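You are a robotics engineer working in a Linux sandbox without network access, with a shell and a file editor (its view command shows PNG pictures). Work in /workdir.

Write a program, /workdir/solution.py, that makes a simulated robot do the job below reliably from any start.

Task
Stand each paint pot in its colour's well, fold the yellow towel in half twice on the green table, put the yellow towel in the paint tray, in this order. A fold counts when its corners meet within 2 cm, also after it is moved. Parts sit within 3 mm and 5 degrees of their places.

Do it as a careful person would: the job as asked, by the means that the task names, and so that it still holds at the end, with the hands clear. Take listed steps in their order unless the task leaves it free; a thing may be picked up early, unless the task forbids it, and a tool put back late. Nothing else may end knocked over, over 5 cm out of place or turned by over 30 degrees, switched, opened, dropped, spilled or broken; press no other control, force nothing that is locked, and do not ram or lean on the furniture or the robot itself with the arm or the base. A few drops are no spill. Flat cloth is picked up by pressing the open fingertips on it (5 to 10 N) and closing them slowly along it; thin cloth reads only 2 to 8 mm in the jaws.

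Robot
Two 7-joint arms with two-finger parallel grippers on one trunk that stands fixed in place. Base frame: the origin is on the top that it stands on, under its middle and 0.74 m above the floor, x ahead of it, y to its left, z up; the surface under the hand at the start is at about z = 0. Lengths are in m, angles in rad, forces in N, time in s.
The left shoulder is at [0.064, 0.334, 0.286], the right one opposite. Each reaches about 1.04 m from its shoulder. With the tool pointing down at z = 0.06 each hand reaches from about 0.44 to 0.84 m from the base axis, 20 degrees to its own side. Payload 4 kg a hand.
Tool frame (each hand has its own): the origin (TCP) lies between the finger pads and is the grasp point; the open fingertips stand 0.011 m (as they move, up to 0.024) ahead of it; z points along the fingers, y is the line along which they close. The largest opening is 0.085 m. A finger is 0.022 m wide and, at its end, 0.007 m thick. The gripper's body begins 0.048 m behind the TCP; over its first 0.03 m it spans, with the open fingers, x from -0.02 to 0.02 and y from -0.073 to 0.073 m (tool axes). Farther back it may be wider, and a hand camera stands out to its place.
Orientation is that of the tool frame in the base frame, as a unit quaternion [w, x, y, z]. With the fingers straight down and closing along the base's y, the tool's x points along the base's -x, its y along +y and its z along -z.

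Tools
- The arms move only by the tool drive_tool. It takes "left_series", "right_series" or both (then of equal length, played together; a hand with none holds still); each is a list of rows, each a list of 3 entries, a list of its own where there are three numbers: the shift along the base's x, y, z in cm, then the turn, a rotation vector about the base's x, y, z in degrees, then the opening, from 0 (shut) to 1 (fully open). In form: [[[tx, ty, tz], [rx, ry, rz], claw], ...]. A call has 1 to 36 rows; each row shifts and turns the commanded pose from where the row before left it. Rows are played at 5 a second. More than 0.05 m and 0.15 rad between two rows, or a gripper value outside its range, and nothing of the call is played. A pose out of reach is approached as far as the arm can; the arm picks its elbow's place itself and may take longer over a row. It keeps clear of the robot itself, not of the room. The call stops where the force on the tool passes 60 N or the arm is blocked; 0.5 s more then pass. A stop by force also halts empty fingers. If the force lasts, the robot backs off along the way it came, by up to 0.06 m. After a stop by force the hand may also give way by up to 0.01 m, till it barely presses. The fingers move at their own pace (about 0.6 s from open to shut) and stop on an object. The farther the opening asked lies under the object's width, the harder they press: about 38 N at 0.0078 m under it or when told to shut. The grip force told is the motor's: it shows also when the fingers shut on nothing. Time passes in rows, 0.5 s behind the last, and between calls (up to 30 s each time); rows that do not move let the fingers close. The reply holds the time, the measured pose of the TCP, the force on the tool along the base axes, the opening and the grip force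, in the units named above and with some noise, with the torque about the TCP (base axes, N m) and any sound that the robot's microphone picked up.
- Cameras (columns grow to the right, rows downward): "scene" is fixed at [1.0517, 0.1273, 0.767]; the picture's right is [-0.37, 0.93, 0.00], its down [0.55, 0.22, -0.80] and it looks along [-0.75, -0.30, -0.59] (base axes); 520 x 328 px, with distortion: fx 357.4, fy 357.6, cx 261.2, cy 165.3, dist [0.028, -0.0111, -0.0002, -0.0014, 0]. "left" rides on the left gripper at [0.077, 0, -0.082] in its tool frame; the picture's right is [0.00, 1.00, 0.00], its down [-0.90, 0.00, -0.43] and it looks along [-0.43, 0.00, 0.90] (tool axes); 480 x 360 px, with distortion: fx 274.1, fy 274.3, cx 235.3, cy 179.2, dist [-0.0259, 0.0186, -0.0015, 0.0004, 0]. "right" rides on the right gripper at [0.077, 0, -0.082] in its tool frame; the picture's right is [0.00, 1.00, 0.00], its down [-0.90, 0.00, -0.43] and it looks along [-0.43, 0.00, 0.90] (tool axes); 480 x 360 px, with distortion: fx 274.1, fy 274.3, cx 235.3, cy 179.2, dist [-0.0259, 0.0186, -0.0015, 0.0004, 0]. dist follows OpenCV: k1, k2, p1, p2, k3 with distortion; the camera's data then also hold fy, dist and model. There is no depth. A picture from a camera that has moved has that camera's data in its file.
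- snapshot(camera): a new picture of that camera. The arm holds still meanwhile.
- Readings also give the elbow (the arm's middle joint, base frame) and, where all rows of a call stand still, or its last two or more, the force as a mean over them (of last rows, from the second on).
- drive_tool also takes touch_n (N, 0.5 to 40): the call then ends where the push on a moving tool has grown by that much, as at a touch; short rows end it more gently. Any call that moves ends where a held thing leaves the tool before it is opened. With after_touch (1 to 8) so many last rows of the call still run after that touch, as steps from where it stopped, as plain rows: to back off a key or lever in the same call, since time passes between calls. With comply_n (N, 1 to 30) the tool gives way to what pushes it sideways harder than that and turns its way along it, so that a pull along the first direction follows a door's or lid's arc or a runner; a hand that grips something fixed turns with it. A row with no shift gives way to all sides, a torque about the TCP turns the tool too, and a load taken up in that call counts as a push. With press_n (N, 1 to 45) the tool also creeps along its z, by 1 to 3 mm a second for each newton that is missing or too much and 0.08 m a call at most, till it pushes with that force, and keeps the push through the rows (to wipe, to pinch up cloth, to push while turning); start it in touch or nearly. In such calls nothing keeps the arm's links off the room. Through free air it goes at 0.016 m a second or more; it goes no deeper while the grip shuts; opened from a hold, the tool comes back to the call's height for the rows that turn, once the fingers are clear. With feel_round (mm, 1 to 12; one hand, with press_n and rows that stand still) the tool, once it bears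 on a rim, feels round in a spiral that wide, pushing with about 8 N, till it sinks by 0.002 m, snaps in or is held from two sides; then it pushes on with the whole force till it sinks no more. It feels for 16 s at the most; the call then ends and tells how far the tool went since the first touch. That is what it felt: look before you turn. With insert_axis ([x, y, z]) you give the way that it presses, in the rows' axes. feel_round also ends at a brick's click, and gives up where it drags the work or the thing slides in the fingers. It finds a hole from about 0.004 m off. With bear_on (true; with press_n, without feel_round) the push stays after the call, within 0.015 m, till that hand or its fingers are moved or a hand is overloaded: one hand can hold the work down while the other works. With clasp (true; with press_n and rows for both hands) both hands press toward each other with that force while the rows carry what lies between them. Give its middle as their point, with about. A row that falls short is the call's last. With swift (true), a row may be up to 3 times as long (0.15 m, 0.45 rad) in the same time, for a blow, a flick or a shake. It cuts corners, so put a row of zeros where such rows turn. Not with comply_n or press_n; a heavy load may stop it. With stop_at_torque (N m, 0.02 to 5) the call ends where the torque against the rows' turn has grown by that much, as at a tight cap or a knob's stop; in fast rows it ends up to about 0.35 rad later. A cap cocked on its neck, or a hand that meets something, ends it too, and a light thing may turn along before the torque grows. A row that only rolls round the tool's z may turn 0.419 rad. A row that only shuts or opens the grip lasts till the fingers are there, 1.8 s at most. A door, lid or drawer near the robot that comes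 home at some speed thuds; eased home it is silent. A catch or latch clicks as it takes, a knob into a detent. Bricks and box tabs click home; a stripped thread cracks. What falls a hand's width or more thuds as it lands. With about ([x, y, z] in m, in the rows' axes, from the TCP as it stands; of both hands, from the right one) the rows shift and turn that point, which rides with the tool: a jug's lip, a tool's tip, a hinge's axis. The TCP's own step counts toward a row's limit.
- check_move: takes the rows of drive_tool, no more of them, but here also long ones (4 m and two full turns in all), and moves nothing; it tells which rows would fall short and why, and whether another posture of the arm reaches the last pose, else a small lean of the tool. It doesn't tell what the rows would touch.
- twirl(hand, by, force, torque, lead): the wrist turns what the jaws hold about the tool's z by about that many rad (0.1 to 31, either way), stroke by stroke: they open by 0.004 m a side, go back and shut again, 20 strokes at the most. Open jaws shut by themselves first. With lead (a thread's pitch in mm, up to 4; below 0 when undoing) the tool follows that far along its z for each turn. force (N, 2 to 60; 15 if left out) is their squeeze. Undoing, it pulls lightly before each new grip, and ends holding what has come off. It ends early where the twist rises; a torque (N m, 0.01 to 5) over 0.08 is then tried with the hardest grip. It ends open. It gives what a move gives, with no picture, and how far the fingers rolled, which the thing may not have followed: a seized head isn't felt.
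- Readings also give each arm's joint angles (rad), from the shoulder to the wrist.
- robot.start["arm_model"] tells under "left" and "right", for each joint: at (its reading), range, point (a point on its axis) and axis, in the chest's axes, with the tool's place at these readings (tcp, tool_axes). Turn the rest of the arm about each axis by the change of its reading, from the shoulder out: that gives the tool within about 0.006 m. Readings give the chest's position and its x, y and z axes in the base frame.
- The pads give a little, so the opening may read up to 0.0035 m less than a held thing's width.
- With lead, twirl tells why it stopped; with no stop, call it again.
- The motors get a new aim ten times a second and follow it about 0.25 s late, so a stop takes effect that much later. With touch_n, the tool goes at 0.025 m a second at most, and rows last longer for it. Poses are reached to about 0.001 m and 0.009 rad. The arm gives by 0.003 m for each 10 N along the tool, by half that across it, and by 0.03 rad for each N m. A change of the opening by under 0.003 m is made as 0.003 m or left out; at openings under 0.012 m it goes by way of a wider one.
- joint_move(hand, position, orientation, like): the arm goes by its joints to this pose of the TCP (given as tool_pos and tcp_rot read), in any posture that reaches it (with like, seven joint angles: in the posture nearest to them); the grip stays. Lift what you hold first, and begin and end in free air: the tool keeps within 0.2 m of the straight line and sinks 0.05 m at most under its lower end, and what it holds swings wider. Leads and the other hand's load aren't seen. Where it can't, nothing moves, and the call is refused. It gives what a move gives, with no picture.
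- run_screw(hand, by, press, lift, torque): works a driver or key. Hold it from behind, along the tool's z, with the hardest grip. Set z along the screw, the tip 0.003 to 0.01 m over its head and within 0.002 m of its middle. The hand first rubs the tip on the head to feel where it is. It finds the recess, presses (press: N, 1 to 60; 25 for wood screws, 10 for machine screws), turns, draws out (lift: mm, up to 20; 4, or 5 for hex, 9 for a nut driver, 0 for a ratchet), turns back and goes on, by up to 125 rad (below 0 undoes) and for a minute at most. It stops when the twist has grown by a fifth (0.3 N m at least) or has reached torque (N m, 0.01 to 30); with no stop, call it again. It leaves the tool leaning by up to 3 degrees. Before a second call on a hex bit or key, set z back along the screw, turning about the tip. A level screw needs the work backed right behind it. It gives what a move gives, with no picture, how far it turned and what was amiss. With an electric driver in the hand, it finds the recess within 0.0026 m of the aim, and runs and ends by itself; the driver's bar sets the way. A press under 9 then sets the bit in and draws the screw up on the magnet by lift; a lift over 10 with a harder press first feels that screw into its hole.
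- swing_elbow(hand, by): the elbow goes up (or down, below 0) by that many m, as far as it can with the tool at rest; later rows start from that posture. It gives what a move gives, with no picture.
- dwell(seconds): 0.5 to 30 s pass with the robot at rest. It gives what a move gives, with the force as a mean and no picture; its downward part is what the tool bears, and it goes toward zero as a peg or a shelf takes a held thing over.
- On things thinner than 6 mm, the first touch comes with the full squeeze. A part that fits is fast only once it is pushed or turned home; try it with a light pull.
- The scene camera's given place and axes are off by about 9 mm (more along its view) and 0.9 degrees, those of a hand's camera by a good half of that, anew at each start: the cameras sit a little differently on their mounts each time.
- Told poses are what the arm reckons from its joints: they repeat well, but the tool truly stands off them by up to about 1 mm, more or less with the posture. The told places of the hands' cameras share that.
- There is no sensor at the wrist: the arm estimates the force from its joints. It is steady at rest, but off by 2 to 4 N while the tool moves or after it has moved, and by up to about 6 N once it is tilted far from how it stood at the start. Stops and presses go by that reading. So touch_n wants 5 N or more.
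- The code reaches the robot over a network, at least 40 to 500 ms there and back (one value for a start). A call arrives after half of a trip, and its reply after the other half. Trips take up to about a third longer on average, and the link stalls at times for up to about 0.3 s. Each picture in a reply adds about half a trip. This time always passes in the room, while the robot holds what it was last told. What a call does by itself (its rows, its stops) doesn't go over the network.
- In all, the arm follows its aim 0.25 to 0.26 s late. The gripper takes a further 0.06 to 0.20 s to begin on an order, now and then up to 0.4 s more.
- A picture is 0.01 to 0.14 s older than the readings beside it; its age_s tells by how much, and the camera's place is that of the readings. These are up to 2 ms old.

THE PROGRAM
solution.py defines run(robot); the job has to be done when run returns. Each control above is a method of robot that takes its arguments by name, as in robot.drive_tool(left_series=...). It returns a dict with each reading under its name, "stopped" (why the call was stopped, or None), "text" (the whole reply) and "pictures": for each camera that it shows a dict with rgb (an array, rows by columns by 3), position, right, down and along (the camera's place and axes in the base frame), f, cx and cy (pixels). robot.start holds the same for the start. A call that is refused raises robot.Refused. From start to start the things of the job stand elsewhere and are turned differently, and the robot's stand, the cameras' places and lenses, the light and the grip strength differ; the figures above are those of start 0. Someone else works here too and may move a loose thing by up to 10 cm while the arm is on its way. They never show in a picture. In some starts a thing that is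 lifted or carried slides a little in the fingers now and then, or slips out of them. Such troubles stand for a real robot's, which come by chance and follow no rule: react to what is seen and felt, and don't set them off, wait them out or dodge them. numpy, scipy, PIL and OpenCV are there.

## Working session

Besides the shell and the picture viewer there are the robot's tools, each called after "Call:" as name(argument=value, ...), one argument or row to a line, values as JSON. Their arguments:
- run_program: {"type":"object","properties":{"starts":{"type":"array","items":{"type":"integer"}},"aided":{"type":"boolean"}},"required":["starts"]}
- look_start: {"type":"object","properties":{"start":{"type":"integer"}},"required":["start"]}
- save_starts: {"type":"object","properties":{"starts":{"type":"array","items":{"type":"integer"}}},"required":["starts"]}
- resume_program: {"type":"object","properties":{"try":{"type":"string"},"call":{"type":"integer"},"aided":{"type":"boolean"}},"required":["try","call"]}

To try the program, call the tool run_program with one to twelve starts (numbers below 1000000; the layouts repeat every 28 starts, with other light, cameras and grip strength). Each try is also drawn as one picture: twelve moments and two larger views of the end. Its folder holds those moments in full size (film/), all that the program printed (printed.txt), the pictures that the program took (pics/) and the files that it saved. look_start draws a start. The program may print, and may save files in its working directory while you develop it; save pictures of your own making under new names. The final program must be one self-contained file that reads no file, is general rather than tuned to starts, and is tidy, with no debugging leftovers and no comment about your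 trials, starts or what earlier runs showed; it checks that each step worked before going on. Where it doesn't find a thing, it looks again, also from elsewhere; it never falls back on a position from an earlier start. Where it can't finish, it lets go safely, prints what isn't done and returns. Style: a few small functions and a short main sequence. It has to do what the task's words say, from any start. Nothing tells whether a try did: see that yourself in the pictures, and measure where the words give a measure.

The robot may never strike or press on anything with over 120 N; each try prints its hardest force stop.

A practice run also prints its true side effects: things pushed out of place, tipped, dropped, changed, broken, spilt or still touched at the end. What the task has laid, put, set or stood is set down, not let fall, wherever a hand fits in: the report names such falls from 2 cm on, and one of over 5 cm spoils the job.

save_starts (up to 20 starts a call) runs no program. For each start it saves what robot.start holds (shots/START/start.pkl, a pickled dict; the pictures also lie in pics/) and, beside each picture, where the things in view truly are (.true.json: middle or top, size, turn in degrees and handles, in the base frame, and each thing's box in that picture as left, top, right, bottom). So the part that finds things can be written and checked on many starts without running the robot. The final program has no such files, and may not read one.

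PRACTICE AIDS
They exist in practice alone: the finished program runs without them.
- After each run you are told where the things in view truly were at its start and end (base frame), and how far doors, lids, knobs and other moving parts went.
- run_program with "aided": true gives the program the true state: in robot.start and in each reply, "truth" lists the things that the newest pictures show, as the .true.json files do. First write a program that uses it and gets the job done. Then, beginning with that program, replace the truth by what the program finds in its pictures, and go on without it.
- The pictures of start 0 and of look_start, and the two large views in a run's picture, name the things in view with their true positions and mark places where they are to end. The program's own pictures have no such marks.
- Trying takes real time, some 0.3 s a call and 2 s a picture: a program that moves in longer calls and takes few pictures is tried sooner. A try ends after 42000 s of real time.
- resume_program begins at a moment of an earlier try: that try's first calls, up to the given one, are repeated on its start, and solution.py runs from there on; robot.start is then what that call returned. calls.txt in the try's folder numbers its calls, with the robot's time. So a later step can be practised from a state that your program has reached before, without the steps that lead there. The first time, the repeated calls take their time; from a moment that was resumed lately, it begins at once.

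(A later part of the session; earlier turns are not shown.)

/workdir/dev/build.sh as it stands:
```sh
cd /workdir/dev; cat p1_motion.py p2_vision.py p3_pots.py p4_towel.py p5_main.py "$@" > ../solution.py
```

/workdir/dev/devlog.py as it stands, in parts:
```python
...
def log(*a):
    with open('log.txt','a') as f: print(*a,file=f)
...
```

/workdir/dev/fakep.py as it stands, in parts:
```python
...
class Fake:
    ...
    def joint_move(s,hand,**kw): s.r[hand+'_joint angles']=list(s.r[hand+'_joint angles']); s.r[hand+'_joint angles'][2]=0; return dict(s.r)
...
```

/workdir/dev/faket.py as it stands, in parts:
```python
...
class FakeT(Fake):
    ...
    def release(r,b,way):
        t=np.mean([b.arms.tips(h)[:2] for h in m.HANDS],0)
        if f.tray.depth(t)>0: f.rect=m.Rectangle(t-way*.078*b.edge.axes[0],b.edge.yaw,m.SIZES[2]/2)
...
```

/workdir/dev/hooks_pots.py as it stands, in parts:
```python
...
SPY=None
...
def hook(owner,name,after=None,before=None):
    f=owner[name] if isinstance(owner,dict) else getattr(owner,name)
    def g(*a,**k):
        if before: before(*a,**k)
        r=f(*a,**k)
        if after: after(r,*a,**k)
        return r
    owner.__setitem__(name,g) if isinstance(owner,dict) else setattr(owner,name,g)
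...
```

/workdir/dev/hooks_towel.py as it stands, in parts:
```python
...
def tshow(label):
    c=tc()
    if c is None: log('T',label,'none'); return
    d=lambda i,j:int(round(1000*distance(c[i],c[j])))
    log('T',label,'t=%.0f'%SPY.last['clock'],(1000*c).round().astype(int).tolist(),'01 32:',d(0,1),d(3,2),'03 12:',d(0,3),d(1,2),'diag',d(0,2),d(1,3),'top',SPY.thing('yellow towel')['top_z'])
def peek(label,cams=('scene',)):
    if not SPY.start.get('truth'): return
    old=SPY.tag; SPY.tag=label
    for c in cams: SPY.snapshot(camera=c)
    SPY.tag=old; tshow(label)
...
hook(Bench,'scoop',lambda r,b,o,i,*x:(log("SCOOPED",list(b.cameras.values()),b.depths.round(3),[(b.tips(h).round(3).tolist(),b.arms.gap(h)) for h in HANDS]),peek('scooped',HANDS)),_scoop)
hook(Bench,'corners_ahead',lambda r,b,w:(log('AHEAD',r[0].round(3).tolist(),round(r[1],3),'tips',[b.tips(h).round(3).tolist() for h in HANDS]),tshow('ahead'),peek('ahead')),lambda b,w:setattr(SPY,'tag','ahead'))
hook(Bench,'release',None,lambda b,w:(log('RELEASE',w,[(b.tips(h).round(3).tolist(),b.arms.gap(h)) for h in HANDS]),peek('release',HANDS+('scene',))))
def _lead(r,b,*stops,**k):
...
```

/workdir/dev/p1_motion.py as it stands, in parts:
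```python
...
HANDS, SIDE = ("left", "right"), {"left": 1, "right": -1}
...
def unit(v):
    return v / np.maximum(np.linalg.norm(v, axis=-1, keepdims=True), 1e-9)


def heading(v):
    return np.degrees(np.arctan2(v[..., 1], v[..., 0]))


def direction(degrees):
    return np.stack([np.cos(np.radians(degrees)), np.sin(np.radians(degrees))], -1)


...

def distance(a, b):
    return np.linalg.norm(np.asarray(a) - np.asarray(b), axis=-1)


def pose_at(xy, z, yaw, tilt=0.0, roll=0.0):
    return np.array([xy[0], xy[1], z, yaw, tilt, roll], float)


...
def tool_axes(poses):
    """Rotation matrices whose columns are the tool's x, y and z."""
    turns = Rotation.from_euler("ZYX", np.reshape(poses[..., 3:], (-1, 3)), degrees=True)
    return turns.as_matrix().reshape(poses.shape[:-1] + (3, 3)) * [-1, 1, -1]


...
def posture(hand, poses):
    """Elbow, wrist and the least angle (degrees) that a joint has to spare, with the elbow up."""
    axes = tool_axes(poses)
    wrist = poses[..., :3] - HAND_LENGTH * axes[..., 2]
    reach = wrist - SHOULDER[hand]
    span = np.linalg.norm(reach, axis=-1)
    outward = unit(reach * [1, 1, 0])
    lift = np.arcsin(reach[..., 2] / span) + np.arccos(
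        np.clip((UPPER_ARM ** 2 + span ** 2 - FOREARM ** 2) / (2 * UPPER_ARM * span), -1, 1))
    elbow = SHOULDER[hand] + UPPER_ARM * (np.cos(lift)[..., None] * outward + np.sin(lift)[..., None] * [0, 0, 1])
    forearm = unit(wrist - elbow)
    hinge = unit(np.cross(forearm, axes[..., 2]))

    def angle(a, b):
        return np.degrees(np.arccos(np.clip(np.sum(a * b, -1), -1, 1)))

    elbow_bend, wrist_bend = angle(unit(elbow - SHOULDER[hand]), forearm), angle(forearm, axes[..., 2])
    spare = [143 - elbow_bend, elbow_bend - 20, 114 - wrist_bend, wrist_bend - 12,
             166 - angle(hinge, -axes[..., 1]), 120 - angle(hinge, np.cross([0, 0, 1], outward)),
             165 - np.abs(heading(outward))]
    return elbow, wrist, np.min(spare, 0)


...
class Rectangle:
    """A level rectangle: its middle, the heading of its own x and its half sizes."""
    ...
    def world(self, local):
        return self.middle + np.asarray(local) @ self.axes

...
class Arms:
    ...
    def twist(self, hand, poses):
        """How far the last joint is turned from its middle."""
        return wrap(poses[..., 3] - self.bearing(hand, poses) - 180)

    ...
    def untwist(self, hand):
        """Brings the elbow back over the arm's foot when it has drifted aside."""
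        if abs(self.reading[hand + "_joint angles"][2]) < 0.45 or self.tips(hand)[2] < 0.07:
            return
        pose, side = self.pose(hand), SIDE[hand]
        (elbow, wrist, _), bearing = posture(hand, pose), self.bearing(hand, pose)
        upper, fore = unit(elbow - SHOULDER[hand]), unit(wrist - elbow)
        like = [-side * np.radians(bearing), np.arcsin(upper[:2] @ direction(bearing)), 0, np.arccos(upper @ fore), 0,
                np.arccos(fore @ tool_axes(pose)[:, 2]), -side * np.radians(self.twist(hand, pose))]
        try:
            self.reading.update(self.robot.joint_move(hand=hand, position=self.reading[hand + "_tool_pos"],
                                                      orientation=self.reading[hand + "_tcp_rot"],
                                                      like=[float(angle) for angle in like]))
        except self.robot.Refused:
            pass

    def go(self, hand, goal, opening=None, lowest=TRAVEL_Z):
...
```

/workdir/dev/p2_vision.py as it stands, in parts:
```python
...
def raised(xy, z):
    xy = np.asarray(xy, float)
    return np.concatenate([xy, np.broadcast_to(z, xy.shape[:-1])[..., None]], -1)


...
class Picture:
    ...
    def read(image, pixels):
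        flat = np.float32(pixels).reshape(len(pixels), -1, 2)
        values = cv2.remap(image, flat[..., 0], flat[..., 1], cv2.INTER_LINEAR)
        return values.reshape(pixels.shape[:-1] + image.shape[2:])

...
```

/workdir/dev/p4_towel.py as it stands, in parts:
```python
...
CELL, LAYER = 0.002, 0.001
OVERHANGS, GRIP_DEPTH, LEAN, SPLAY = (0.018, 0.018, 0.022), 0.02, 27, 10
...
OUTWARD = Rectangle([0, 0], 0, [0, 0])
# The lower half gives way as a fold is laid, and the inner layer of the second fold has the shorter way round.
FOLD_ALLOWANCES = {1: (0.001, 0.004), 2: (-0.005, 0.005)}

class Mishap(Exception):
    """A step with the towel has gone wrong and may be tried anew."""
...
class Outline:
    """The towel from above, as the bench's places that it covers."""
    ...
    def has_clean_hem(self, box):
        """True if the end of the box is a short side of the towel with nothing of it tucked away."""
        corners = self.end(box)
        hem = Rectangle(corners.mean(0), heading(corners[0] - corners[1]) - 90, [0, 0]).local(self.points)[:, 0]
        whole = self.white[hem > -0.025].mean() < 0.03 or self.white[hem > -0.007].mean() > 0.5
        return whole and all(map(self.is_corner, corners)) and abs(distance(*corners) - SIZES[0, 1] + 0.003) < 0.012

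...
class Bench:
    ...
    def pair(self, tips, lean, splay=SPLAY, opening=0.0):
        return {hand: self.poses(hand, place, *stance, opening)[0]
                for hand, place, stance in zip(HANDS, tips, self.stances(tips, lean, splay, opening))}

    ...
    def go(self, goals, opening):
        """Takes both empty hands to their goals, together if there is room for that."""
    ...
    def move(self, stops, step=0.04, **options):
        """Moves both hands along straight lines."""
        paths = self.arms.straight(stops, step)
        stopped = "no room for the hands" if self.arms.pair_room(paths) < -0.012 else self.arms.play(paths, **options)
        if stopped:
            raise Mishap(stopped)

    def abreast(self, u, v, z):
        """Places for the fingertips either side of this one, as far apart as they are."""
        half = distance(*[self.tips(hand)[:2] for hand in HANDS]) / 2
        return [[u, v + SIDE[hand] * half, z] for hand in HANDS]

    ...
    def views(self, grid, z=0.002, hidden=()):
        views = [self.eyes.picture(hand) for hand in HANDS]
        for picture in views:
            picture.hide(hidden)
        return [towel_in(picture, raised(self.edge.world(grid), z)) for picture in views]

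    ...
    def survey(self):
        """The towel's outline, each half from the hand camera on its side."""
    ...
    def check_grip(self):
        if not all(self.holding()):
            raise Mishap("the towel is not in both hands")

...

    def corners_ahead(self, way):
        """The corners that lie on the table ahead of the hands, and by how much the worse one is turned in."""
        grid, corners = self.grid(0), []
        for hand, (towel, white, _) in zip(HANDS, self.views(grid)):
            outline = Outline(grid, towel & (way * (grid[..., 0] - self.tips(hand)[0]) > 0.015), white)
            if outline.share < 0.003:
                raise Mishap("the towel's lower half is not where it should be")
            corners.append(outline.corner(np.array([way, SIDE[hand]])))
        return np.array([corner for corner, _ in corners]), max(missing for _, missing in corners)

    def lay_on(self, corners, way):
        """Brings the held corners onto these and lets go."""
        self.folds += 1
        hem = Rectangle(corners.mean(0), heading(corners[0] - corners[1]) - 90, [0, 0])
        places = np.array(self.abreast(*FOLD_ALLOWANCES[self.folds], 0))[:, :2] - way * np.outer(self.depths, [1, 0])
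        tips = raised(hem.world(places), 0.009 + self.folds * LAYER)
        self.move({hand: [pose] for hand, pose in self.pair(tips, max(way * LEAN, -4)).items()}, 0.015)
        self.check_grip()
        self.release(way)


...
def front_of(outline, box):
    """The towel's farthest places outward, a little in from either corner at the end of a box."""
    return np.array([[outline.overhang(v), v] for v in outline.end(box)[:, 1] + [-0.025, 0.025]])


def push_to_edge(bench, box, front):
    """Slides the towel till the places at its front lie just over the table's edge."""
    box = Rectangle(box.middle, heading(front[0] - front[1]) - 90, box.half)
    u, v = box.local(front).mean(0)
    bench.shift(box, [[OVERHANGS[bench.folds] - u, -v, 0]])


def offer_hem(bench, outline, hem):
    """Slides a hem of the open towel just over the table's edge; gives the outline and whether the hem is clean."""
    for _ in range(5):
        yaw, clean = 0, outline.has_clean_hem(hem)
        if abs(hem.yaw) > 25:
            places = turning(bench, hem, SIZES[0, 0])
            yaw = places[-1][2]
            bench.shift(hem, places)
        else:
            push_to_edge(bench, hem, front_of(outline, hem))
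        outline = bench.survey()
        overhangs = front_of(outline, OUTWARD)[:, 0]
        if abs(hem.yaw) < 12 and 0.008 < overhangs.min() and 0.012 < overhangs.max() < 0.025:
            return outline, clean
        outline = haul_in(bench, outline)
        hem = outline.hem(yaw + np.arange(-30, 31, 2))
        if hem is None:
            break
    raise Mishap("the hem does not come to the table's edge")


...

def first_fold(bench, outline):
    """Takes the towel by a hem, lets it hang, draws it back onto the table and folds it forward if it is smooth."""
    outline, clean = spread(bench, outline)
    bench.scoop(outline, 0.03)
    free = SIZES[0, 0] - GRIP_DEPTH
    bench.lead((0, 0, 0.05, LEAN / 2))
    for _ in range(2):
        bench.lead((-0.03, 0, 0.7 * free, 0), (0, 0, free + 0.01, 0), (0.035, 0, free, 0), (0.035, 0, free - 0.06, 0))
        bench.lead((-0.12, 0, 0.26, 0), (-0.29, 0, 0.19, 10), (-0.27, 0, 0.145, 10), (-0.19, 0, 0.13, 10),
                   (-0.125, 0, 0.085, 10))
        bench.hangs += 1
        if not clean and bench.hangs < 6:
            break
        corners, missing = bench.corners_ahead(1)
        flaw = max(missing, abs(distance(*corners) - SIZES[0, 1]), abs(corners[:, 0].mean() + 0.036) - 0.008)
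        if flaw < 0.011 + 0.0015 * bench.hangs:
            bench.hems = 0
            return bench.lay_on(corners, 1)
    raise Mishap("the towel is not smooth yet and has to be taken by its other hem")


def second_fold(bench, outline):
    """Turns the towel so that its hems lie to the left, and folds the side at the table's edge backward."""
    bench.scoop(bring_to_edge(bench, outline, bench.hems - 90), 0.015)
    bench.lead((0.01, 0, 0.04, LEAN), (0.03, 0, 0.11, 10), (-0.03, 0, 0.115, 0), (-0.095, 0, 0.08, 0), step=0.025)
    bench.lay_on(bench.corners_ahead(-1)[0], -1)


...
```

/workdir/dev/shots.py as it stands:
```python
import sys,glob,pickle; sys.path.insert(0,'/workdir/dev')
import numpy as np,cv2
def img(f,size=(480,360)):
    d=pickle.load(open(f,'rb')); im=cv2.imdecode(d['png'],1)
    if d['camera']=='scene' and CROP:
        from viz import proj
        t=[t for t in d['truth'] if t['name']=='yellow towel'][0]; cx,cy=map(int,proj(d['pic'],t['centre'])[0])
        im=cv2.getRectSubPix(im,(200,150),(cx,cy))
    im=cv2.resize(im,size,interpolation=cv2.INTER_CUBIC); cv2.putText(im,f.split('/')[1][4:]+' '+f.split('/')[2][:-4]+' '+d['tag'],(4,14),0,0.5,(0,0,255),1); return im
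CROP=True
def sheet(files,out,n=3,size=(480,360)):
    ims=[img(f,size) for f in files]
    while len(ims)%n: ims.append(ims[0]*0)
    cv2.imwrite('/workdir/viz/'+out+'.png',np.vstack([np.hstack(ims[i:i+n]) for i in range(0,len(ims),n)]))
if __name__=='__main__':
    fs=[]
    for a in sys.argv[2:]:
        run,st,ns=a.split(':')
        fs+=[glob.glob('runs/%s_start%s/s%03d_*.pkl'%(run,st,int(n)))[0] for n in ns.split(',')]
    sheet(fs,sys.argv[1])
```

```bash
cd /workdir; sed -n '/^\[8[0-9]\]/,/^\[12[4-9]\]/p' runs/019_start93/log.txt | grep -v 'snap' | cut -c1-210 | sed 's/ q \[[^]]*\]//' | head -70
```

```text
[80] t=194.4 r=614 R 3  [0.3629, -0.0288, 0.1813] F [0.7, -0.5, 1.4] gap 0.0525  
SEARCH blue [ 0.3629 -0.0288]
[81] t=195.5 r=616 R 2  [0.3587, -0.0275, 0.1581] F [-0.3, -0.8, 2.9] gap 0.0851  
[83] t=199.9 r=628 R 18  [0.3639, -0.0329, 0.1581] F [0.9, -0.3, 1.1] gap 0.0851  
INSPECT blue [ 0.3629 -0.0288] (array([ 0.3867, -0.0542,  0.0185]), array([ 0.0313,  0.9995, -0.0084])) true [ 0.386 -0.053  0.017 89.   ]
MOVED blue False [ 0.386 -0.053  0.017 89.   ] t=200
PLAN blue (np.float64(13.2), 'left', array([  0.387,  -0.031,   0.032, 268.207, -30.484,   0.   ]), array([  0.403,  -0.122,   0.047, 195.   ,  60.   ,   0.   ]), array([0., 0., 1.]))
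[85] t=215.1 r=681 R 24  [0.1993, -0.6286, 0.2791] F [1.1, 0.6, 1.4] gap 0.0851  
[87] t=221.7 r=703 L 20  [0.3867, -0.0311, 0.0937] F [3.1, 0.6, 1.9] gap 0.0532  
[88] t=222.7 r=706 L 2  [0.3879, -0.0308, 0.0616] F [1.1, -0.5, 2.7] gap 0.0532  
[89] t=224.7 r=716 L 6 {'touch_n': 10} [0.3876, -0.0312, 0.0381] F [0.7, -0.6, 1.2] gap 0.0532 stopped in row 6 (left hand): the force on the tool changed by as much as 
[90] t=225.7 r=719 L 1  [0.3868, -0.0302, 0.0384] F [0.3, -0.6, 1.3] gap 0.0532  
[91] t=226.9 r=724 L 3  [0.3872, -0.03, 0.1006] F [1.1, 0.3, -0.2] gap 0.0532  
SEARCH blue [ 0.3872 -0.03  ]
[92] t=229.1 r=731 L 8  [0.3861, -0.0341, 0.1578] F [2.1, 1.7, 0.1] gap 0.0851  
[94] t=233.8 r=750 L 19  [0.3844, -0.028, 0.1576] F [0.9, 0.6, 0.8] gap 0.0851  
INSPECT blue [ 0.3872 -0.03  ] (array([ 0.3875, -0.0545,  0.019 ]), array([ 0.0248,  0.9997, -0.0092])) true [ 0.386 -0.053  0.017 89.   ]
MOVED blue False [ 0.386 -0.053  0.017 89.   ] t=234
PLAN purple (np.float64(1.6), 'right', array([  0.381,  -0.733,   0.052, 135.   ,   0.   ,   0.   ]), array([  0.284,   0.009,   0.057, 180.141,   0.   ,   0.   ]), array([0., 0., 1.]))
[96] t=246.5 r=799 L 19  [0.2329, 0.537, 0.2811] F [1.2, 1.2, 0.7] gap 0.0851  
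[97] t=248.7 r=806 R 7  [0.3816, -0.7326, 0.1137] F [0.7, -0.1, 0.9] gap 0.0532  
NOTED [('purple', np.float64(0.4)), ('orange', np.float64(1.1))]
CONFIRM purple True [ 0.3807 -0.7333  0.0235] [0. 0. 1.] true [ 0.381 -0.733  0.024  0.   ]
[99] t=250.0 r=812 R 2  [0.3803, -0.734, 0.0826] F [-0.4, 0.3, -0.3] gap 0.0532  
[100] t=252.0 r=818 R 7 {'touch_n': 10} [0.3811, -0.7334, 0.0515] F [0.7, -0.9, 0.4] gap 0.0532  
[101] t=253.6 r=824 R 1  [0.3809, -0.7332, 0.0513] F [0.6, 1.1, 0.2] gap 0.0333  
[102] t=258.8 r=847 R 23  [0.2835, 0.0638, 0.1188] F [2.1, -0.9, -0.2] gap 0.0333  
HELD [-0.0002  0.      0.0278] [ 0.0048  0.     -1.    ] -> [-0.0008  0.0007 -0.    ] [-0.0021 -0.002  -0.    ]
  edges 3 [0.2829 0.112  0.6976] share 0.99 165
TRAY True [0.2829 0.112  0.6976]
[104] t=262.1 r=864 R 3  [0.2857, 0.011, 0.0833] F [1.5, -2.4, 0.1] gap 0.0333  
[105] t=262.9 r=868 R 1  [0.2846, 0.0123, 0.0824] F [1.5, 0.2, -0.2] gap 0.0333  
[106] t=265.0 r=879 R 6 {'touch_n': 10} [0.2855, 0.0115, 0.0563] F [-0.7, -0.8, 2.8] gap 0.0333 stopped in row 6 (right hand): the force on the tool changed by as much as
LOWER True [  0.285    0.0116   0.0563 180.1406   0.1516  -0.113 ] [ 0.0005 -0.0001  0.      0.0889  0.1919  0.2282]
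[107] t=266.0 r=883 R 1  [0.2855, 0.0115, 0.0562] F [-0.1, -0.7, 2.3] gap 0.0528  
[108] t=267.2 r=886 R 3  [0.2854, 0.0118, 0.1192] F [0.7, 0.5, -0.6] gap 0.0528  
  edges 3 [0.2835 0.1122 0.5988] share 0.99 180
TRAY True [0.2835 0.1122 0.5988]
  seat score 0.66 [0.2852 0.0109 0.0285]
SEATED [4] True [0, 1, 2, 4]
MOVED purple True [0.286 0.011 0.029 0.   ] t=267
PLAN pink (np.float64(4.6), 'right', array([  0.137,  -0.546,   0.052, 105.   , -12.   ,   0.   ]), array([  0.325,   0.012,   0.057, 180.599, -12.   ,   0.   ]), array([0., 0., 1.]))
[110] t=272.7 r=907 R 22  [0.1364, -0.546, 0.1128] F [0.2, -0.9, 2.0] gap 0.0528  
NOTED [('pink', np.float64(0.7))]
CONFIRM pink True [ 0.1367 -0.5436  0.0235] [0. 0. 1.] true [ 0.137 -0.543  0.024  0.   ]
[112] t=274.1 r=912 R 2  [0.1373, -0.5459, 0.0815] F [-1.0, -1.8, 0.0] gap 0.0528  
[113] t=275.9 r=917 R 6 {'touch_n': 10} [0.1378, -0.545, 0.051] F [0.0, -1.8, 1.7] gap 0.0528  
[114] t=277.0 r=922 R 1  [0.1377, -0.5453, 0.0514] F [-0.3, -1.6, 1.4] gap 0.0333  
[115] t=282.6 r=951 R 25  [0.324, 0.0664, 0.1189] F [1.4, 0.4, 0.6] gap 0.0333  
HELD [0.0039 0.     0.0277] [-0.2074  0.     -0.9783] -> [-0.001   0.0006 -0.0003] [-0.0002  0.007   0.0001]
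  edges 3 [0.2834 0.1123 0.4967] share 1.00 136
TRAY True [0.2834 0.1123 0.4967]
[117] t=285.8 r=970 R 3  [0.3255, 0.012, 0.0833] F [1.7, 1.2, -1.6] gap 0.0333  
[118] t=286.6 r=973 R 1  [0.3246, 0.0124, 0.0809] F [1.8, 1.1, -0.1] gap 0.0333  
[119] t=288.8 r=984 R 6 {'touch_n': 10} [0.3255, 0.0129, 0.0566] F [-1.5, -1.3, 2.0] gap 0.0333 stopped in row 6 (right hand): the force on the tool changed by as much as
LOWER True [  0.3252   0.0125   0.0559 180.5134 -11.9817   0.4109] [ 0.0003  0.0004  0.0007 -0.2365  0.16    0.2514]
[120] t=289.8 r=988 R 1  [0.3255, 0.0129, 0.0565] F [-1.2, -1.2, 1.6] gap 0.0528  
[121] t=291.0 r=992 R 3  [0.3254, 0.0134, 0.1193] F [1.5, -1.3, -0.1] gap 0.0528  
  edges 3 [0.2837 0.1119 0.5929] share 0.99 159
TRAY True [0.2837 0.1119 0.5929]
  seat score 0.76 [0.3228 0.0117 0.0285]
SEATED [5] True [0, 1, 2, 4, 5]
MOVED pink True [0.323 0.012 0.029 0.   ] t=291
PLAN red (np.float64(3.8), 'left', array([  0.264,  -0.398,   0.052, 105.   ,  12.   ,   0.   ]), array([  0.359,   0.012,   0.057, 180.593,  12.   ,   0.   ]), array([0., 0., 1.]))
[123] t=296.8 r=1010 R 20  [0.2008, -0.6294, 0.279] F [0.2, -1.6, 0.1] gap 0.0528  
[124] t=304.6 r=1036 L 36  [0.263, -0.3984, 0.1187] F [1.8, 1.4, 1.5] gap 0.0532  
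```

```bash
cd /workdir; sed -n '/^\[7[0-9]\]/,/^\[80\]/p' runs/019_start93/log.txt | grep -v 'snap' | cut -c1-260 | sed 's/ q \[[^]]*\]//' | head -24; grep -c 'MOVED.*False' runs/019_start*/log.txt; grep 'MOVED blue\|PLAN blue' runs/019_start93/log.txt | cut -c1-200; grep -h 'left the tool' runs/01[6-9]_start*/log.txt | wc -l;  grep -c 'left the tool' runs/01[7-9]_start*/log.txt | grep -v ':0'
```

```text
[70] t=173.7 r=549 R 3  [0.2081, 0.0093, 0.1184] F [0.4, -0.6, -0.8] gap 0.0528  
  edges 3 [0.284  0.1097 0.1407] share 0.97 136
TRAY True [0.284  0.1097 0.1407]
  seat score 0.76 [0.2078 0.0088 0.0285]
SEATED [2] True [0, 1, 2]
MOVED teal True [0.209 0.009 0.029 0.   ] t=174
PLAN blue (np.float64(1.5), 'right', array([  0.153,  -0.706,   0.052, 105.   ,   0.   ,   0.   ]), array([  0.246,   0.009,   0.057, 180.141,   0.   ,   0.   ]), array([0., 0., 1.]))
[73] t=182.1 r=571 R 23  [0.1533, -0.707, 0.1141] F [1.8, -0.4, 1.1] gap 0.0528  
NOTED [('blue', np.float64(0.4)), ('pink', np.float64(1.5)), ('orange', np.float64(0.7))]
CONFIRM blue True [ 0.1531 -0.7054  0.0235] [0. 0. 1.] true [ 0.153 -0.705  0.024  0.   ]
[75] t=183.5 r=575 R 2  [0.153, -0.7054, 0.0816] F [1.4, -0.8, 1.8] gap 0.0528  
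[76] t=185.3 r=579 R 6 {'touch_n': 10} [0.1534, -0.705, 0.0514] F [-0.9, -1.4, 1.0] gap 0.0528  
[77] t=187.2 r=586 R 1  [0.1525, -0.7046, 0.0512] F [-0.6, -2.0, 1.6] gap 0.0333  
[78] t=192.3 r=608 R 25  [0.3631, -0.0287, 0.119] F [0.4, 0.0, 1.0] gap 0.0252 stopped in row 22 (right hand): the held thing left the tool; the commanded pose is now the measured one 
[79] t=193.3 r=610 R 1  [0.3628, -0.0283, 0.1189] F [-0.8, -2.4, -0.3] gap 0.0525  
[80] t=194.4 r=614 R 3  [0.3629, -0.0288, 0.1813] F [0.7, -0.5, 1.4] gap 0.0525  
runs/019_start57/log.txt:0
runs/019_start60/log.txt:0
runs/019_start63/log.txt:0
runs/019_start68/log.txt:0
runs/019_start72/log.txt:1
runs/019_start73/log.txt:2
runs/019_start76/log.txt:3
runs/019_start78/log.txt:0
runs/019_start79/log.txt:1
runs/019_start81/log.txt:0
runs/019_start82/log.txt:0
runs/019_start93/log.txt:2
PLAN blue (np.float64(1.5), 'right', array([  0.153,  -0.706,   0.052, 105.   ,   0.   ,   0.   ]), array([  0.246,   0.009,   0.057, 180.141,   0.   ,   0.   ]), array([0., 0., 1.]))
MOVED blue False [ 0.386 -0.053  0.017 89.   ] t=200
PLAN blue (np.float64(13.2), 'left', array([  0.387,  -0.031,   0.032, 268.207, -30.484,   0.   ]), array([  0.403,  -0.122,   0.047, 195.   ,  60.   ,   0.   ]), array([0., 0., 1.]))
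MOVED blue False [ 0.386 -0.053  0.017 89.   ] t=234
PLAN blue (np.float64(13.6), 'right', array([  0.388,  -0.035,   0.031, 268.578,  -6.525,   0.   ]), array([  0.431,  -0.12 ,   0.029, 180.   ,  -6.   ,   0.   ]), array([1., 0., 0.]))
MOVED blue True [ 0.413 -0.116  0.017 89.   ] t=416
PLAN blue (np.float64(11.6), 'left', array([  0.435,  -0.116,   0.031, 179.488, -29.066,   0.   ]), array([  0.403,  -0.122,   0.047, 195.   ,  60.   ,   0.   ]), array([0., 0., 1.]))
MOVED blue True [ 0.411 -0.119  0.024  0.   ] t=449
PLAN blue (np.float64(1.5), 'right', array([  0.411,  -0.12 ,   0.052, 210.   ,   0.   ,   0.   ]), array([  0.247,   0.01 ,   0.057, 180.623,   0.   ,   0.   ]), array([0., 0., 1.]))
MOVED blue True [0.248 0.011 0.029 0.   ] t=478
38
runs/017_start29/log.txt:1
runs/017_start31/log.txt:5
runs/017_start52/log.txt:2
runs/017_start99/log.txt:1
runs/018_start32/log.txt:3
runs/018_start35/log.txt:4
runs/018_start45/log.txt:5
runs/018_start48/log.txt:1
runs/019_start72/log.txt:1
runs/019_start73/log.txt:3
runs/019_start76/log.txt:4
runs/019_start79/log.txt:1
runs/019_start93/log.txt:1
```

```bash
cd /workdir; for f in runs/01[789]_start*/log.txt; do awk -v f=$f '/^>>/{tag=$2} /SCOOPED/{tag=tag"+held"} /left the tool/{ if (tag!="") print substr(f,6,11), tag, substr($0,1,150)}' $f; done | sed 's/ q \[[^]]*\]*//; s/r=[0-9]* //' | cut -c1-170
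```

```text
018_start32 pull_apart [185] t=374.9 L 5  [0.4607, -0.1033, 0.0703] F [-0.5, -1.3, 1.1] gap 0.0123 stopped in row 4 (left hand
018_start32 pull_apart [185] t=374.9 R 5  [0.2151, -0.4639, 0.068] F [-0.4, 0.4, 0.1] gap 0.0123 stopped in row 4 (left hand)
018_start35 pull_apart [269] t=535.9 L 5  [0.4627, -0.1026, 0.0664] F [-0.1, -0.6, 1.1] gap 0.0132 stopped in row 4 (right han
018_start35 pull_apart [269] t=535.9 R 5  [0.2103, -0.4581, 0.058] F [2.3, 0.1, -1.0] gap 0.0127 stopped in row 4 (right hand
018_start35 pull_apart [544] t=953.6 L 5  [0.4614, -0.1024, 0.0731] F [1.2, 0.1, -1.2] gap 0.0125 stopped in row 4 (right hand
018_start35 pull_apart [544] t=953.6 R 5  [0.2118, -0.4587, 0.0652] F [1.2, -0.1, 0.0] gap 0.012 stopped in row 4 (right hand
018_start45 pull_apart [217] t=434.2 L 5  [0.4602, -0.1029, 0.067] F [-1.5, 0.8, -2.5] gap 0.0123 stopped in row 4 (left hand)
018_start45 pull_apart [217] t=434.2 R 5  [0.2149, -0.4647, 0.0688] F [0.2, -0.1, -0.3] gap 0.0123 stopped in row 4 (left han
018_start45 pull_apart [665] t=1021.8 L 5  [0.46, -0.1033, 0.0716] F [-1.7, 1.2, -1.7] gap 0.0129 stopped in row 4 (right hand
018_start45 pull_apart [665] t=1021.8 R 5  [0.2109, -0.4604, 0.0656] F [-0.3, 1.0, -0.7] gap 0.0117 stopped in row 4 (right h
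019_start73 pull_apart [339] t=702.4 L 5  [0.4616, -0.1014, 0.0688] F [-0.9, -0.7, -0.5] gap 0.0129 stopped in row 4 (right ha
019_start73 pull_apart [339] t=702.4 R 5  [0.2114, -0.4615, 0.0616] F [-2.3, 0.6, -0.9] gap 0.012 stopped in row 4 (right han
019_start76 pull_apart [191] t=422.5 L 5  [0.4607, -0.103, 0.0852] F [-1.9, -2.6, -1.6] gap 0.0123 stopped in row 5 (right han
019_start76 pull_apart [191] t=422.5 R 5  [0.2111, -0.4628, 0.082] F [0.7, 0.7, 0.6] gap 0.0116 stopped in row 5 (right hand)
```

```bash
cd /workdir; cp dev/p4_towel.py dev/p4_v019.py; cp dev/p1_motion.py dev/p1_v019.py; python3 - <<'E'
s=open('dev/p4_towel.py').read()
def rep(a,b):
    global s
    assert s.count(a)==1,(s.count(a),a); s=s.replace(a,b)
rep("FOLD_ALLOWANCES = {1: (0.001, 0.004), 2: (-0.005, 0.005)}","FOLD_ALLOWANCES = (0.001, 0.004), (-0.005, 0.005)")
rep('''    def corners_ahead(self, way):
        """The corners that lie on the table ahead of the hands, and by how much the worse one is turned in."""
        grid, corners = self.grid(0), []
        for hand, (towel, white, _) in zip(HANDS, self.views(grid)):
            outline = Outline(grid, towel & (way * (grid[..., 0] - self.tips(hand)[0]) > 0.015), white)
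''','''    def corners_ahead(self, way, beyond=0.015):
        """The corners that lie on the table ahead of the hands, and by how much the worse one is turned in."""
        grid, corners = self.grid(0), []
        for hand, (towel, white, _) in zip(HANDS, self.views(grid)):
            outline = Outline(grid, towel & (way * (grid[..., 0] - self.tips(hand)[0]) > beyond), white)
''')
rep('''    def lay_on(self, corners, way):
        """Brings the held corners onto these and lets go."""
        self.folds += 1
        hem = Rectangle(corners.mean(0), heading(corners[0] - corners[1]) - 90, [0, 0])
        places = np.array(self.abreast(*FOLD_ALLOWANCES[self.folds], 0))[:, :2] - way * np.outer(self.depths, [1, 0])
        tips = raised(hem.world(places), 0.009 + self.folds * LAYER)
        self.move({hand: [pose] for hand, pose in self.pair(tips, max(way * LEAN, -4)).items()}, 0.015)
        self.check_grip()
        self.release(way)
''','''    def lead_to(self, corners, way, lean, short=0.0, z=0.01):
        """Brings the held corners onto these, or to a height a little short of them."""
        hem = Rectangle(corners.mean(0), heading(corners[0] - corners[1]) - 90, [0, 0])
        places = np.array(self.abreast(*FOLD_ALLOWANCES[self.folds], 0))[:, :2]
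        tips = raised(hem.world(places - way * np.outer(self.depths + short, [1, 0])), z + self.folds * LAYER)
        self.move({hand: [pose] for hand, pose in self.pair(tips, lean).items()}, 0.015)
        self.check_grip()
''')
rep('''    for _ in range(5):
        yaw, clean = 0, outline.has_clean_hem(hem)
''','''    unrolled = np.zeros((2, 2))
    for _ in range(5):
        yaw, clean = 0, outline.has_clean_hem(hem)
''')
rep('''            push_to_edge(bench, hem, front_of(outline, hem))
        outline = bench.survey()
        overhangs = front_of(outline, OUTWARD)[:, 0]
        if abs(hem.yaw) < 12 and 0.008 < overhangs.min() and 0.012 < overhangs.max() < 0.025:
            return outline, clean
''','''            push_to_edge(bench, hem, front_of(outline, hem) + unrolled)
        outline = bench.survey()
        overhangs = front_of(outline, OUTWARD)[:, 0]
        if abs(hem.yaw) < 12 and 0.008 < overhangs.min() and 0.012 < overhangs.max() < 0.025:
            return outline, clean
        if abs(hem.yaw) < 25:  # a corner that has gone too far hangs down and ends at the edge
            unrolled[:, 0] = (unrolled[:, 0] + 0.007 * (overhangs < 0.008)) * (overhangs > 0.002)
''')
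rep('''def first_fold(bench, outline):''','''def fold_forward(bench, corners):
    """Lays the held hem on the other one; where that is dragged along, lifts more cloth and lays it anew."""
    for attempt in range(3):
        bench.lead_to(corners, 1, 10, 0.065, 0.102 + 0.012 * attempt)
        aim, _ = bench.corners_ahead(1)
        bench.lead_to(aim, 1, LEAN)
        dragged = np.maximum(bench.corners_ahead(1, -0.015)[0] - aim, 0) * [1, 0]
        if dragged.max() < 0.011 + 0.002 * attempt:
            bench.folds, bench.hems = 1, 0
            return bench.release(1)
        corners = aim + dragged
    raise Mishap("the hems do not meet")


def first_fold(bench, outline):''')
rep('''            bench.hems = 0
            return bench.lay_on(corners, 1)
''','''            return fold_forward(bench, corners)
''')
rep('''    bench.lay_on(bench.corners_ahead(-1)[0], -1)
''','''    bench.lead_to(bench.corners_ahead(-1)[0], -1, -4)
    bench.folds = 2
    bench.release(-1)
''')
open('dev/p4_towel.py','w').write(s)
s=open('dev/p1_motion.py').read()
rep('''def distance(a, b):
    return np.linalg.norm(np.asarray(a) - np.asarray(b), axis=-1)
''','''def distance(a, b):
    return np.linalg.norm(np.asarray(a) - np.asarray(b), axis=-1)


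def angle(a, b):
    return np.degrees(np.arccos(np.clip(np.sum(a * b, -1), -1, 1)))
''')
rep('''    hinge = unit(np.cross(forearm, axes[..., 2]))

    def angle(a, b):
        return np.degrees(np.arccos(np.clip(np.sum(a * b, -1), -1, 1)))

''','''    hinge = unit(np.cross(forearm, axes[..., 2]))
''')
rep('''        like = [-side * np.radians(bearing), np.arcsin(upper[:2] @ direction(bearing)), 0, np.arccos(upper @ fore), 0,
                np.arccos(fore @ tool_axes(pose)[:, 2]), -side * np.radians(self.twist(hand, pose))]
        try:
            self.reading.update(self.robot.joint_move(hand=hand, position=self.reading[hand + "_tool_pos"],
                                                      orientation=self.reading[hand + "_tcp_rot"],
                                                      like=[float(angle) for angle in like]))
        except self.robot.Refused:
            pass
''','''        like = np.radians([-side * bearing, 90 - angle(upper[:2], direction(bearing)), 0, angle(upper, fore), 0,
                           angle(fore, tool_axes(pose)[:, 2]), -side * self.twist(hand, pose)])
        with suppress(self.robot.Refused):
            self.reading.update(self.robot.joint_move(hand=hand, position=self.reading[hand + "_tool_pos"],
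                                                      orientation=self.reading[hand + "_tcp_rot"], like=like.tolist()))
''')
open('dev/p1_motion.py','w').write(s)
E
grep -n 'angle\b' dev/p[2345]_[vptm][ioa]*.py | grep -v Rectangle; cat runs/019_start68/printed.txt | head; grep -n 'joint_move\|untwist' runs/019_start68/calls.txt | head; cat dev/faket.py | head -120
```

```text
dev/p2_vision.py:144:    """Points of a rectangle in its own axes."""
dev/p2_vision.py:150:    """The rectangle of the given half size, near the middle of around, where evidence fits a template best."""
dev/p2_vision.py:204:    """Points along the four sides of a rectangle about the origin, and their outward normals."""
dev/p4_towel.py:48:        """The smallest rectangle round the towel, its x axis near yaw."""
dev/p4_towel.py:95:        """True if the towel fills a rectangle of the size that so many folds leave."""
solution.py:360: RuntimeWarning: invalid value encountered in arccos
  like = [-side * np.radians(bearing), np.arcsin(upper[:2] @ direction(bearing)), 0, np.arccos(upper @ fore), 0,
t=694 spread 9
3:3 12.1 s joint_move
4:4 17.8 s joint_move
7:7 28.5 s joint_move
15:15 59.0 s joint_move
21:21 97.8 s joint_move
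30:30 124.8 s joint_move
124:124 339.7 s joint_move
138:138 373.5 s joint_move
157:157 414.0 s joint_move
275:275 674.3 s joint_move
"""fake robot with a rigid rectangle for a towel"""
import sys; sys.path.insert(0,'/workdir/dev')
from fakep import *
class FakeT(Fake):
    rect=None; folds=0; slides=0
    def truth(s):
        T=Fake.truth(s)
        if s.rect is not None: T=[t for t in T if 'towel' not in t['name']]+[dict(name='yellow towel',centre=[*s.rect.middle,0],own_corners=s.m.raised(s.rect.corners(),0).tolist(),top_z=0)]
        return T
    def draw_towel(s,poly):
        m=s.m
        if s.rect is None: return Fake.draw_towel(s,poly)
        r=s.rect; z=0.012 if s.tray.depth(r.middle)>0 else 0.002; poly(m.raised(r.corners(),z),(200,180,85))
        for x in np.arange(r.half[0],-r.half[0]+.011,-.05): poly(m.raised(r.world([[x,r.half[1]],[x,-r.half[1]],[x-.011,r.half[1]],[x-.011,-r.half[1]]]),z),(215,215,210))
def wire(f,m):
    B=m.Bench
    def after(name,fn,before=False):
        g=getattr(B,name)
        def h(b,*a,**k):
            if before: fn(None,b,*a)
            r=g(b,*a,**k)
            if not before: fn(r,b,*a)
            return r
        setattr(B,name,h)
    def slide(r,b,strokes):
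        if not r: print('  slide refused',np.array(strokes)[:,[0,-1]].round(2).tolist()); return
        S=b.edge.world(np.array(strokes)[:,[0,-1],:2]); f.slides+=1
        if f.rect is None:
            if f.slides==1: f.heap=np.r_[S[:,1].mean(0),0]
            else: y=f.rng.choice([-90,90,0,0]); f.rect=m.Rectangle(b.edge.world([-.165 if y else -.14,b.towel_v]),b.edge.yaw+y+f.rng.normal(0,3),m.SIZES[0]/2)
            return
        a,c=[m.Rectangle(S[:,k].mean(0),m.heading(S[0,k]-S[1,k]),[0,0]) for k in(0,1)]
        f.rect=m.Rectangle(c.world(a.local(f.rect.middle))+f.rng.normal(0,.003,2),f.rect.yaw+c.yaw-a.yaw+f.rng.normal(0,1),f.rect.half)
    def ahead(r,b,way):
        f.rect=m.Rectangle(b.edge.world([-.135,0]),b.edge.yaw,[.0987,.1475]) if way>0 else m.Rectangle(b.edge.world([-.11,0]),b.edge.yaw+90,[.0987,.0737])
    def release(r,b,way):
        t=np.mean([b.arms.tips(h)[:2] for h in m.HANDS],0)
        if f.tray.depth(t)>0: f.rect=m.Rectangle(t-way*.078*b.edge.axes[0],b.edge.yaw,m.SIZES[2]/2)
    after('slide',slide); after('corners_ahead',ahead,True); after('release',release,True)
    st=B.stances
    def stances(b,tips,lean,splay=10,opening=0.0):
        r=st(b,tips,lean,splay,opening)
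        if np.abs(r-[lean,splay]).max()>6 and os.environ.get('V') and sys._getframe(1).f_code.co_name!='<genexpr>': print('  stance',m.SPY.tag,np.round(np.mean(tips,0),3),(lean,splay),'->',r.tolist())
        return r
    B.stances=stances
    pr=m.Arms.pair_room
    def pair_room(a,paths):
        r=pr(a,paths)
        if r<-.002 and os.environ.get('V'): print('  tight',m.SPY.tag,round(r,3),sys._getframe(1).f_code.co_name,[p[-1].round(2).tolist() for p in paths.values()] if sys._getframe(1).f_code.co_name=='move' else '')
        if r<-.005 and os.environ.get('V') and sys._getframe(1).f_code.co_name=='move':
            for h,P in paths.items():
                o=paths[m.other_hand(h)]; R=a.room(h,P,other=o); k=int(R.argmin()); B_=m.arm_balls(h,P[k],a.opening[h])
                print('      ',h,k,len(P),P[k].round(2).tolist(),'min %.3f'%R[k],'alone %.3f'%a.room(h,P[k],other=False)[0],'joint %.0f'%m.posture(h,P[k])[2],'trunk %.3f'%m.ball_gap(B_[:21],m.TRUNK),'things %.3f'%m.ball_gap(B_[:16],np.vstack(list(a.things.values()))))
        return r
    m.Arms.pair_room=pair_room
    if os.environ.get('NOPOTS'):
        def fill(arms,eyes):
            for k in range(9): f.pots[k]=eyes.well(k); eyes.seated.add(k); eyes.keep(k,eyes.well(k))
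        m.fill_wells=fill
if __name__=='__main__':
    for n in sys.argv[1:]:
        d=f'/tmp/fake_start{n}'; os.system(f'rm -rf {d}; mkdir -p {d}'); os.chdir(d); t0=time.time()
        spec=importlib.util.spec_from_file_location('sol','/workdir/solution.py');mod=importlib.util.module_from_spec(spec);spec.loader.exec_module(mod)
        f=FakeT(int(n)%28,mod); wire(f,mod); mod.run(f)
        print(n,'clock %.0f pics %d cpu %.0f'%(f.r['clock'],f.pics,time.time()-t0),'slides',f.slides,'mishaps',open('log.txt').read().count('PUT DOWN'),'off',[round(1000*float(np.linalg.norm(f.tray.local(f.pots[k].middle)-mod.WELLS[k])),1) for k in range(9)],flush=True)
```

```bash
cd /workdir; sed -i 's/def ahead(r,b,way):/def ahead(r,b,way,*x):/' dev/faket.py; python3 - <<'E'
s=open('/workdir/dev/hooks_towel.py').read()
s=s.replace("""hook(Bench,'corners_ahead',lambda r,b,w:(log('AHEAD',r[0].round(3).tolist(),round(r[1],3),'tips',[b.tips(h).round(3).tolist() for h in HANDS]),tshow('ahead'),peek('ahead')),lambda b,w:setattr(SPY,'tag','ahead'))""",
"""hook(Bench,'corners_ahead',lambda r,b,w,*x:(log('AHEAD',r[0].round(3).tolist(),round(r[1],3),'tips',[b.tips(h).round(3).tolist() for h in HANDS]),tshow('ahead')),lambda b,w,*x:setattr(SPY,'tag','ahead'))""")
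s=s.replace("peek('release',HANDS+('scene',))","peek('release')")
open('/workdir/dev/hooks_towel.py','w').write(s)
E
sh dev/build.sh devlog.py exp12.py hooks_pots.py hooks_towel.py; (NOPOTS=1 python3 dev/faket.py 1 6 > /tmp/a.txt 2>&1 &  NOPOTS=1 python3 dev/faket.py 8 11 > /tmp/b.txt 2>&1; wait); cat /tmp/a.txt /tmp/b.txt | cut -c1-200; grep 'AHEAD\|RELEASE' /tmp/fake_start1/log.txt | cut -c1-150; cat dev/exp12.py
```

```text
t=242 spread 247
1 clock 242 pics 49 cpu 45 slides 8 mishaps 0 off [0.1, 0.1, 0.1, 0.2, 0.2, 0.3, 0.3, 0.4, 0.4]
t=247 spread 247
6 clock 247 pics 49 cpu 41 slides 8 mishaps 0 off [0.2, 0.3, 0.3, 0.3, 0.3, 0.3, 0.3, 0.4, 0.4]
t=241 spread 247
8 clock 241 pics 45 cpu 56 slides 6 mishaps 0 off [0.3, 0.3, 0.3, 0.3, 0.2, 0.2, 0.2, 0.2, 0.2]
t=219 spread 247
11 clock 219 pics 45 cpu 41 slides 6 mishaps 0 off [0.4, 0.3, 0.2, 0.2, 0.2, 0.3, 0.4, 0.5, 0.7]
AHEAD [[-0.035, 0.147], [-0.037, -0.149]] 0.0 tips [[-0.125, 0.117, 0.085], [-0.125, -0.117, 0.085]]
AHEAD [[-0.035, 0.147], [-0.037, -0.149]] 0.0 tips [[-0.118, 0.121, 0.102], [-0.116, -0.113, 0.102]]
AHEAD [[-0.035, 0.127], [-0.037, -0.149]] 0.0 tips [[-0.053, 0.12, 0.01], [-0.051, -0.114, 0.01]]
RELEASE 1 [([-0.053, 0.12, 0.01], 0.0024), ([-0.051, -0.114, 0.01], 0.0024)]
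AHEAD [[-0.183, 0.099], [-0.183, -0.099]] 0.0 tips [[-0.095, 0.085, 0.08], [-0.095, -0.085, 0.08]]
RELEASE -1 [([-0.175, 0.09, 0.011], 0.0024), ([-0.173, -0.08, 0.011], 0.0024)]
RELEASE 1 [([-0.127, 0.405, 0.018], 0.0024), ([-0.127, 0.287, 0.018], 0.0024)]
SIM_CAP,REAL_CAP=950,5000
```

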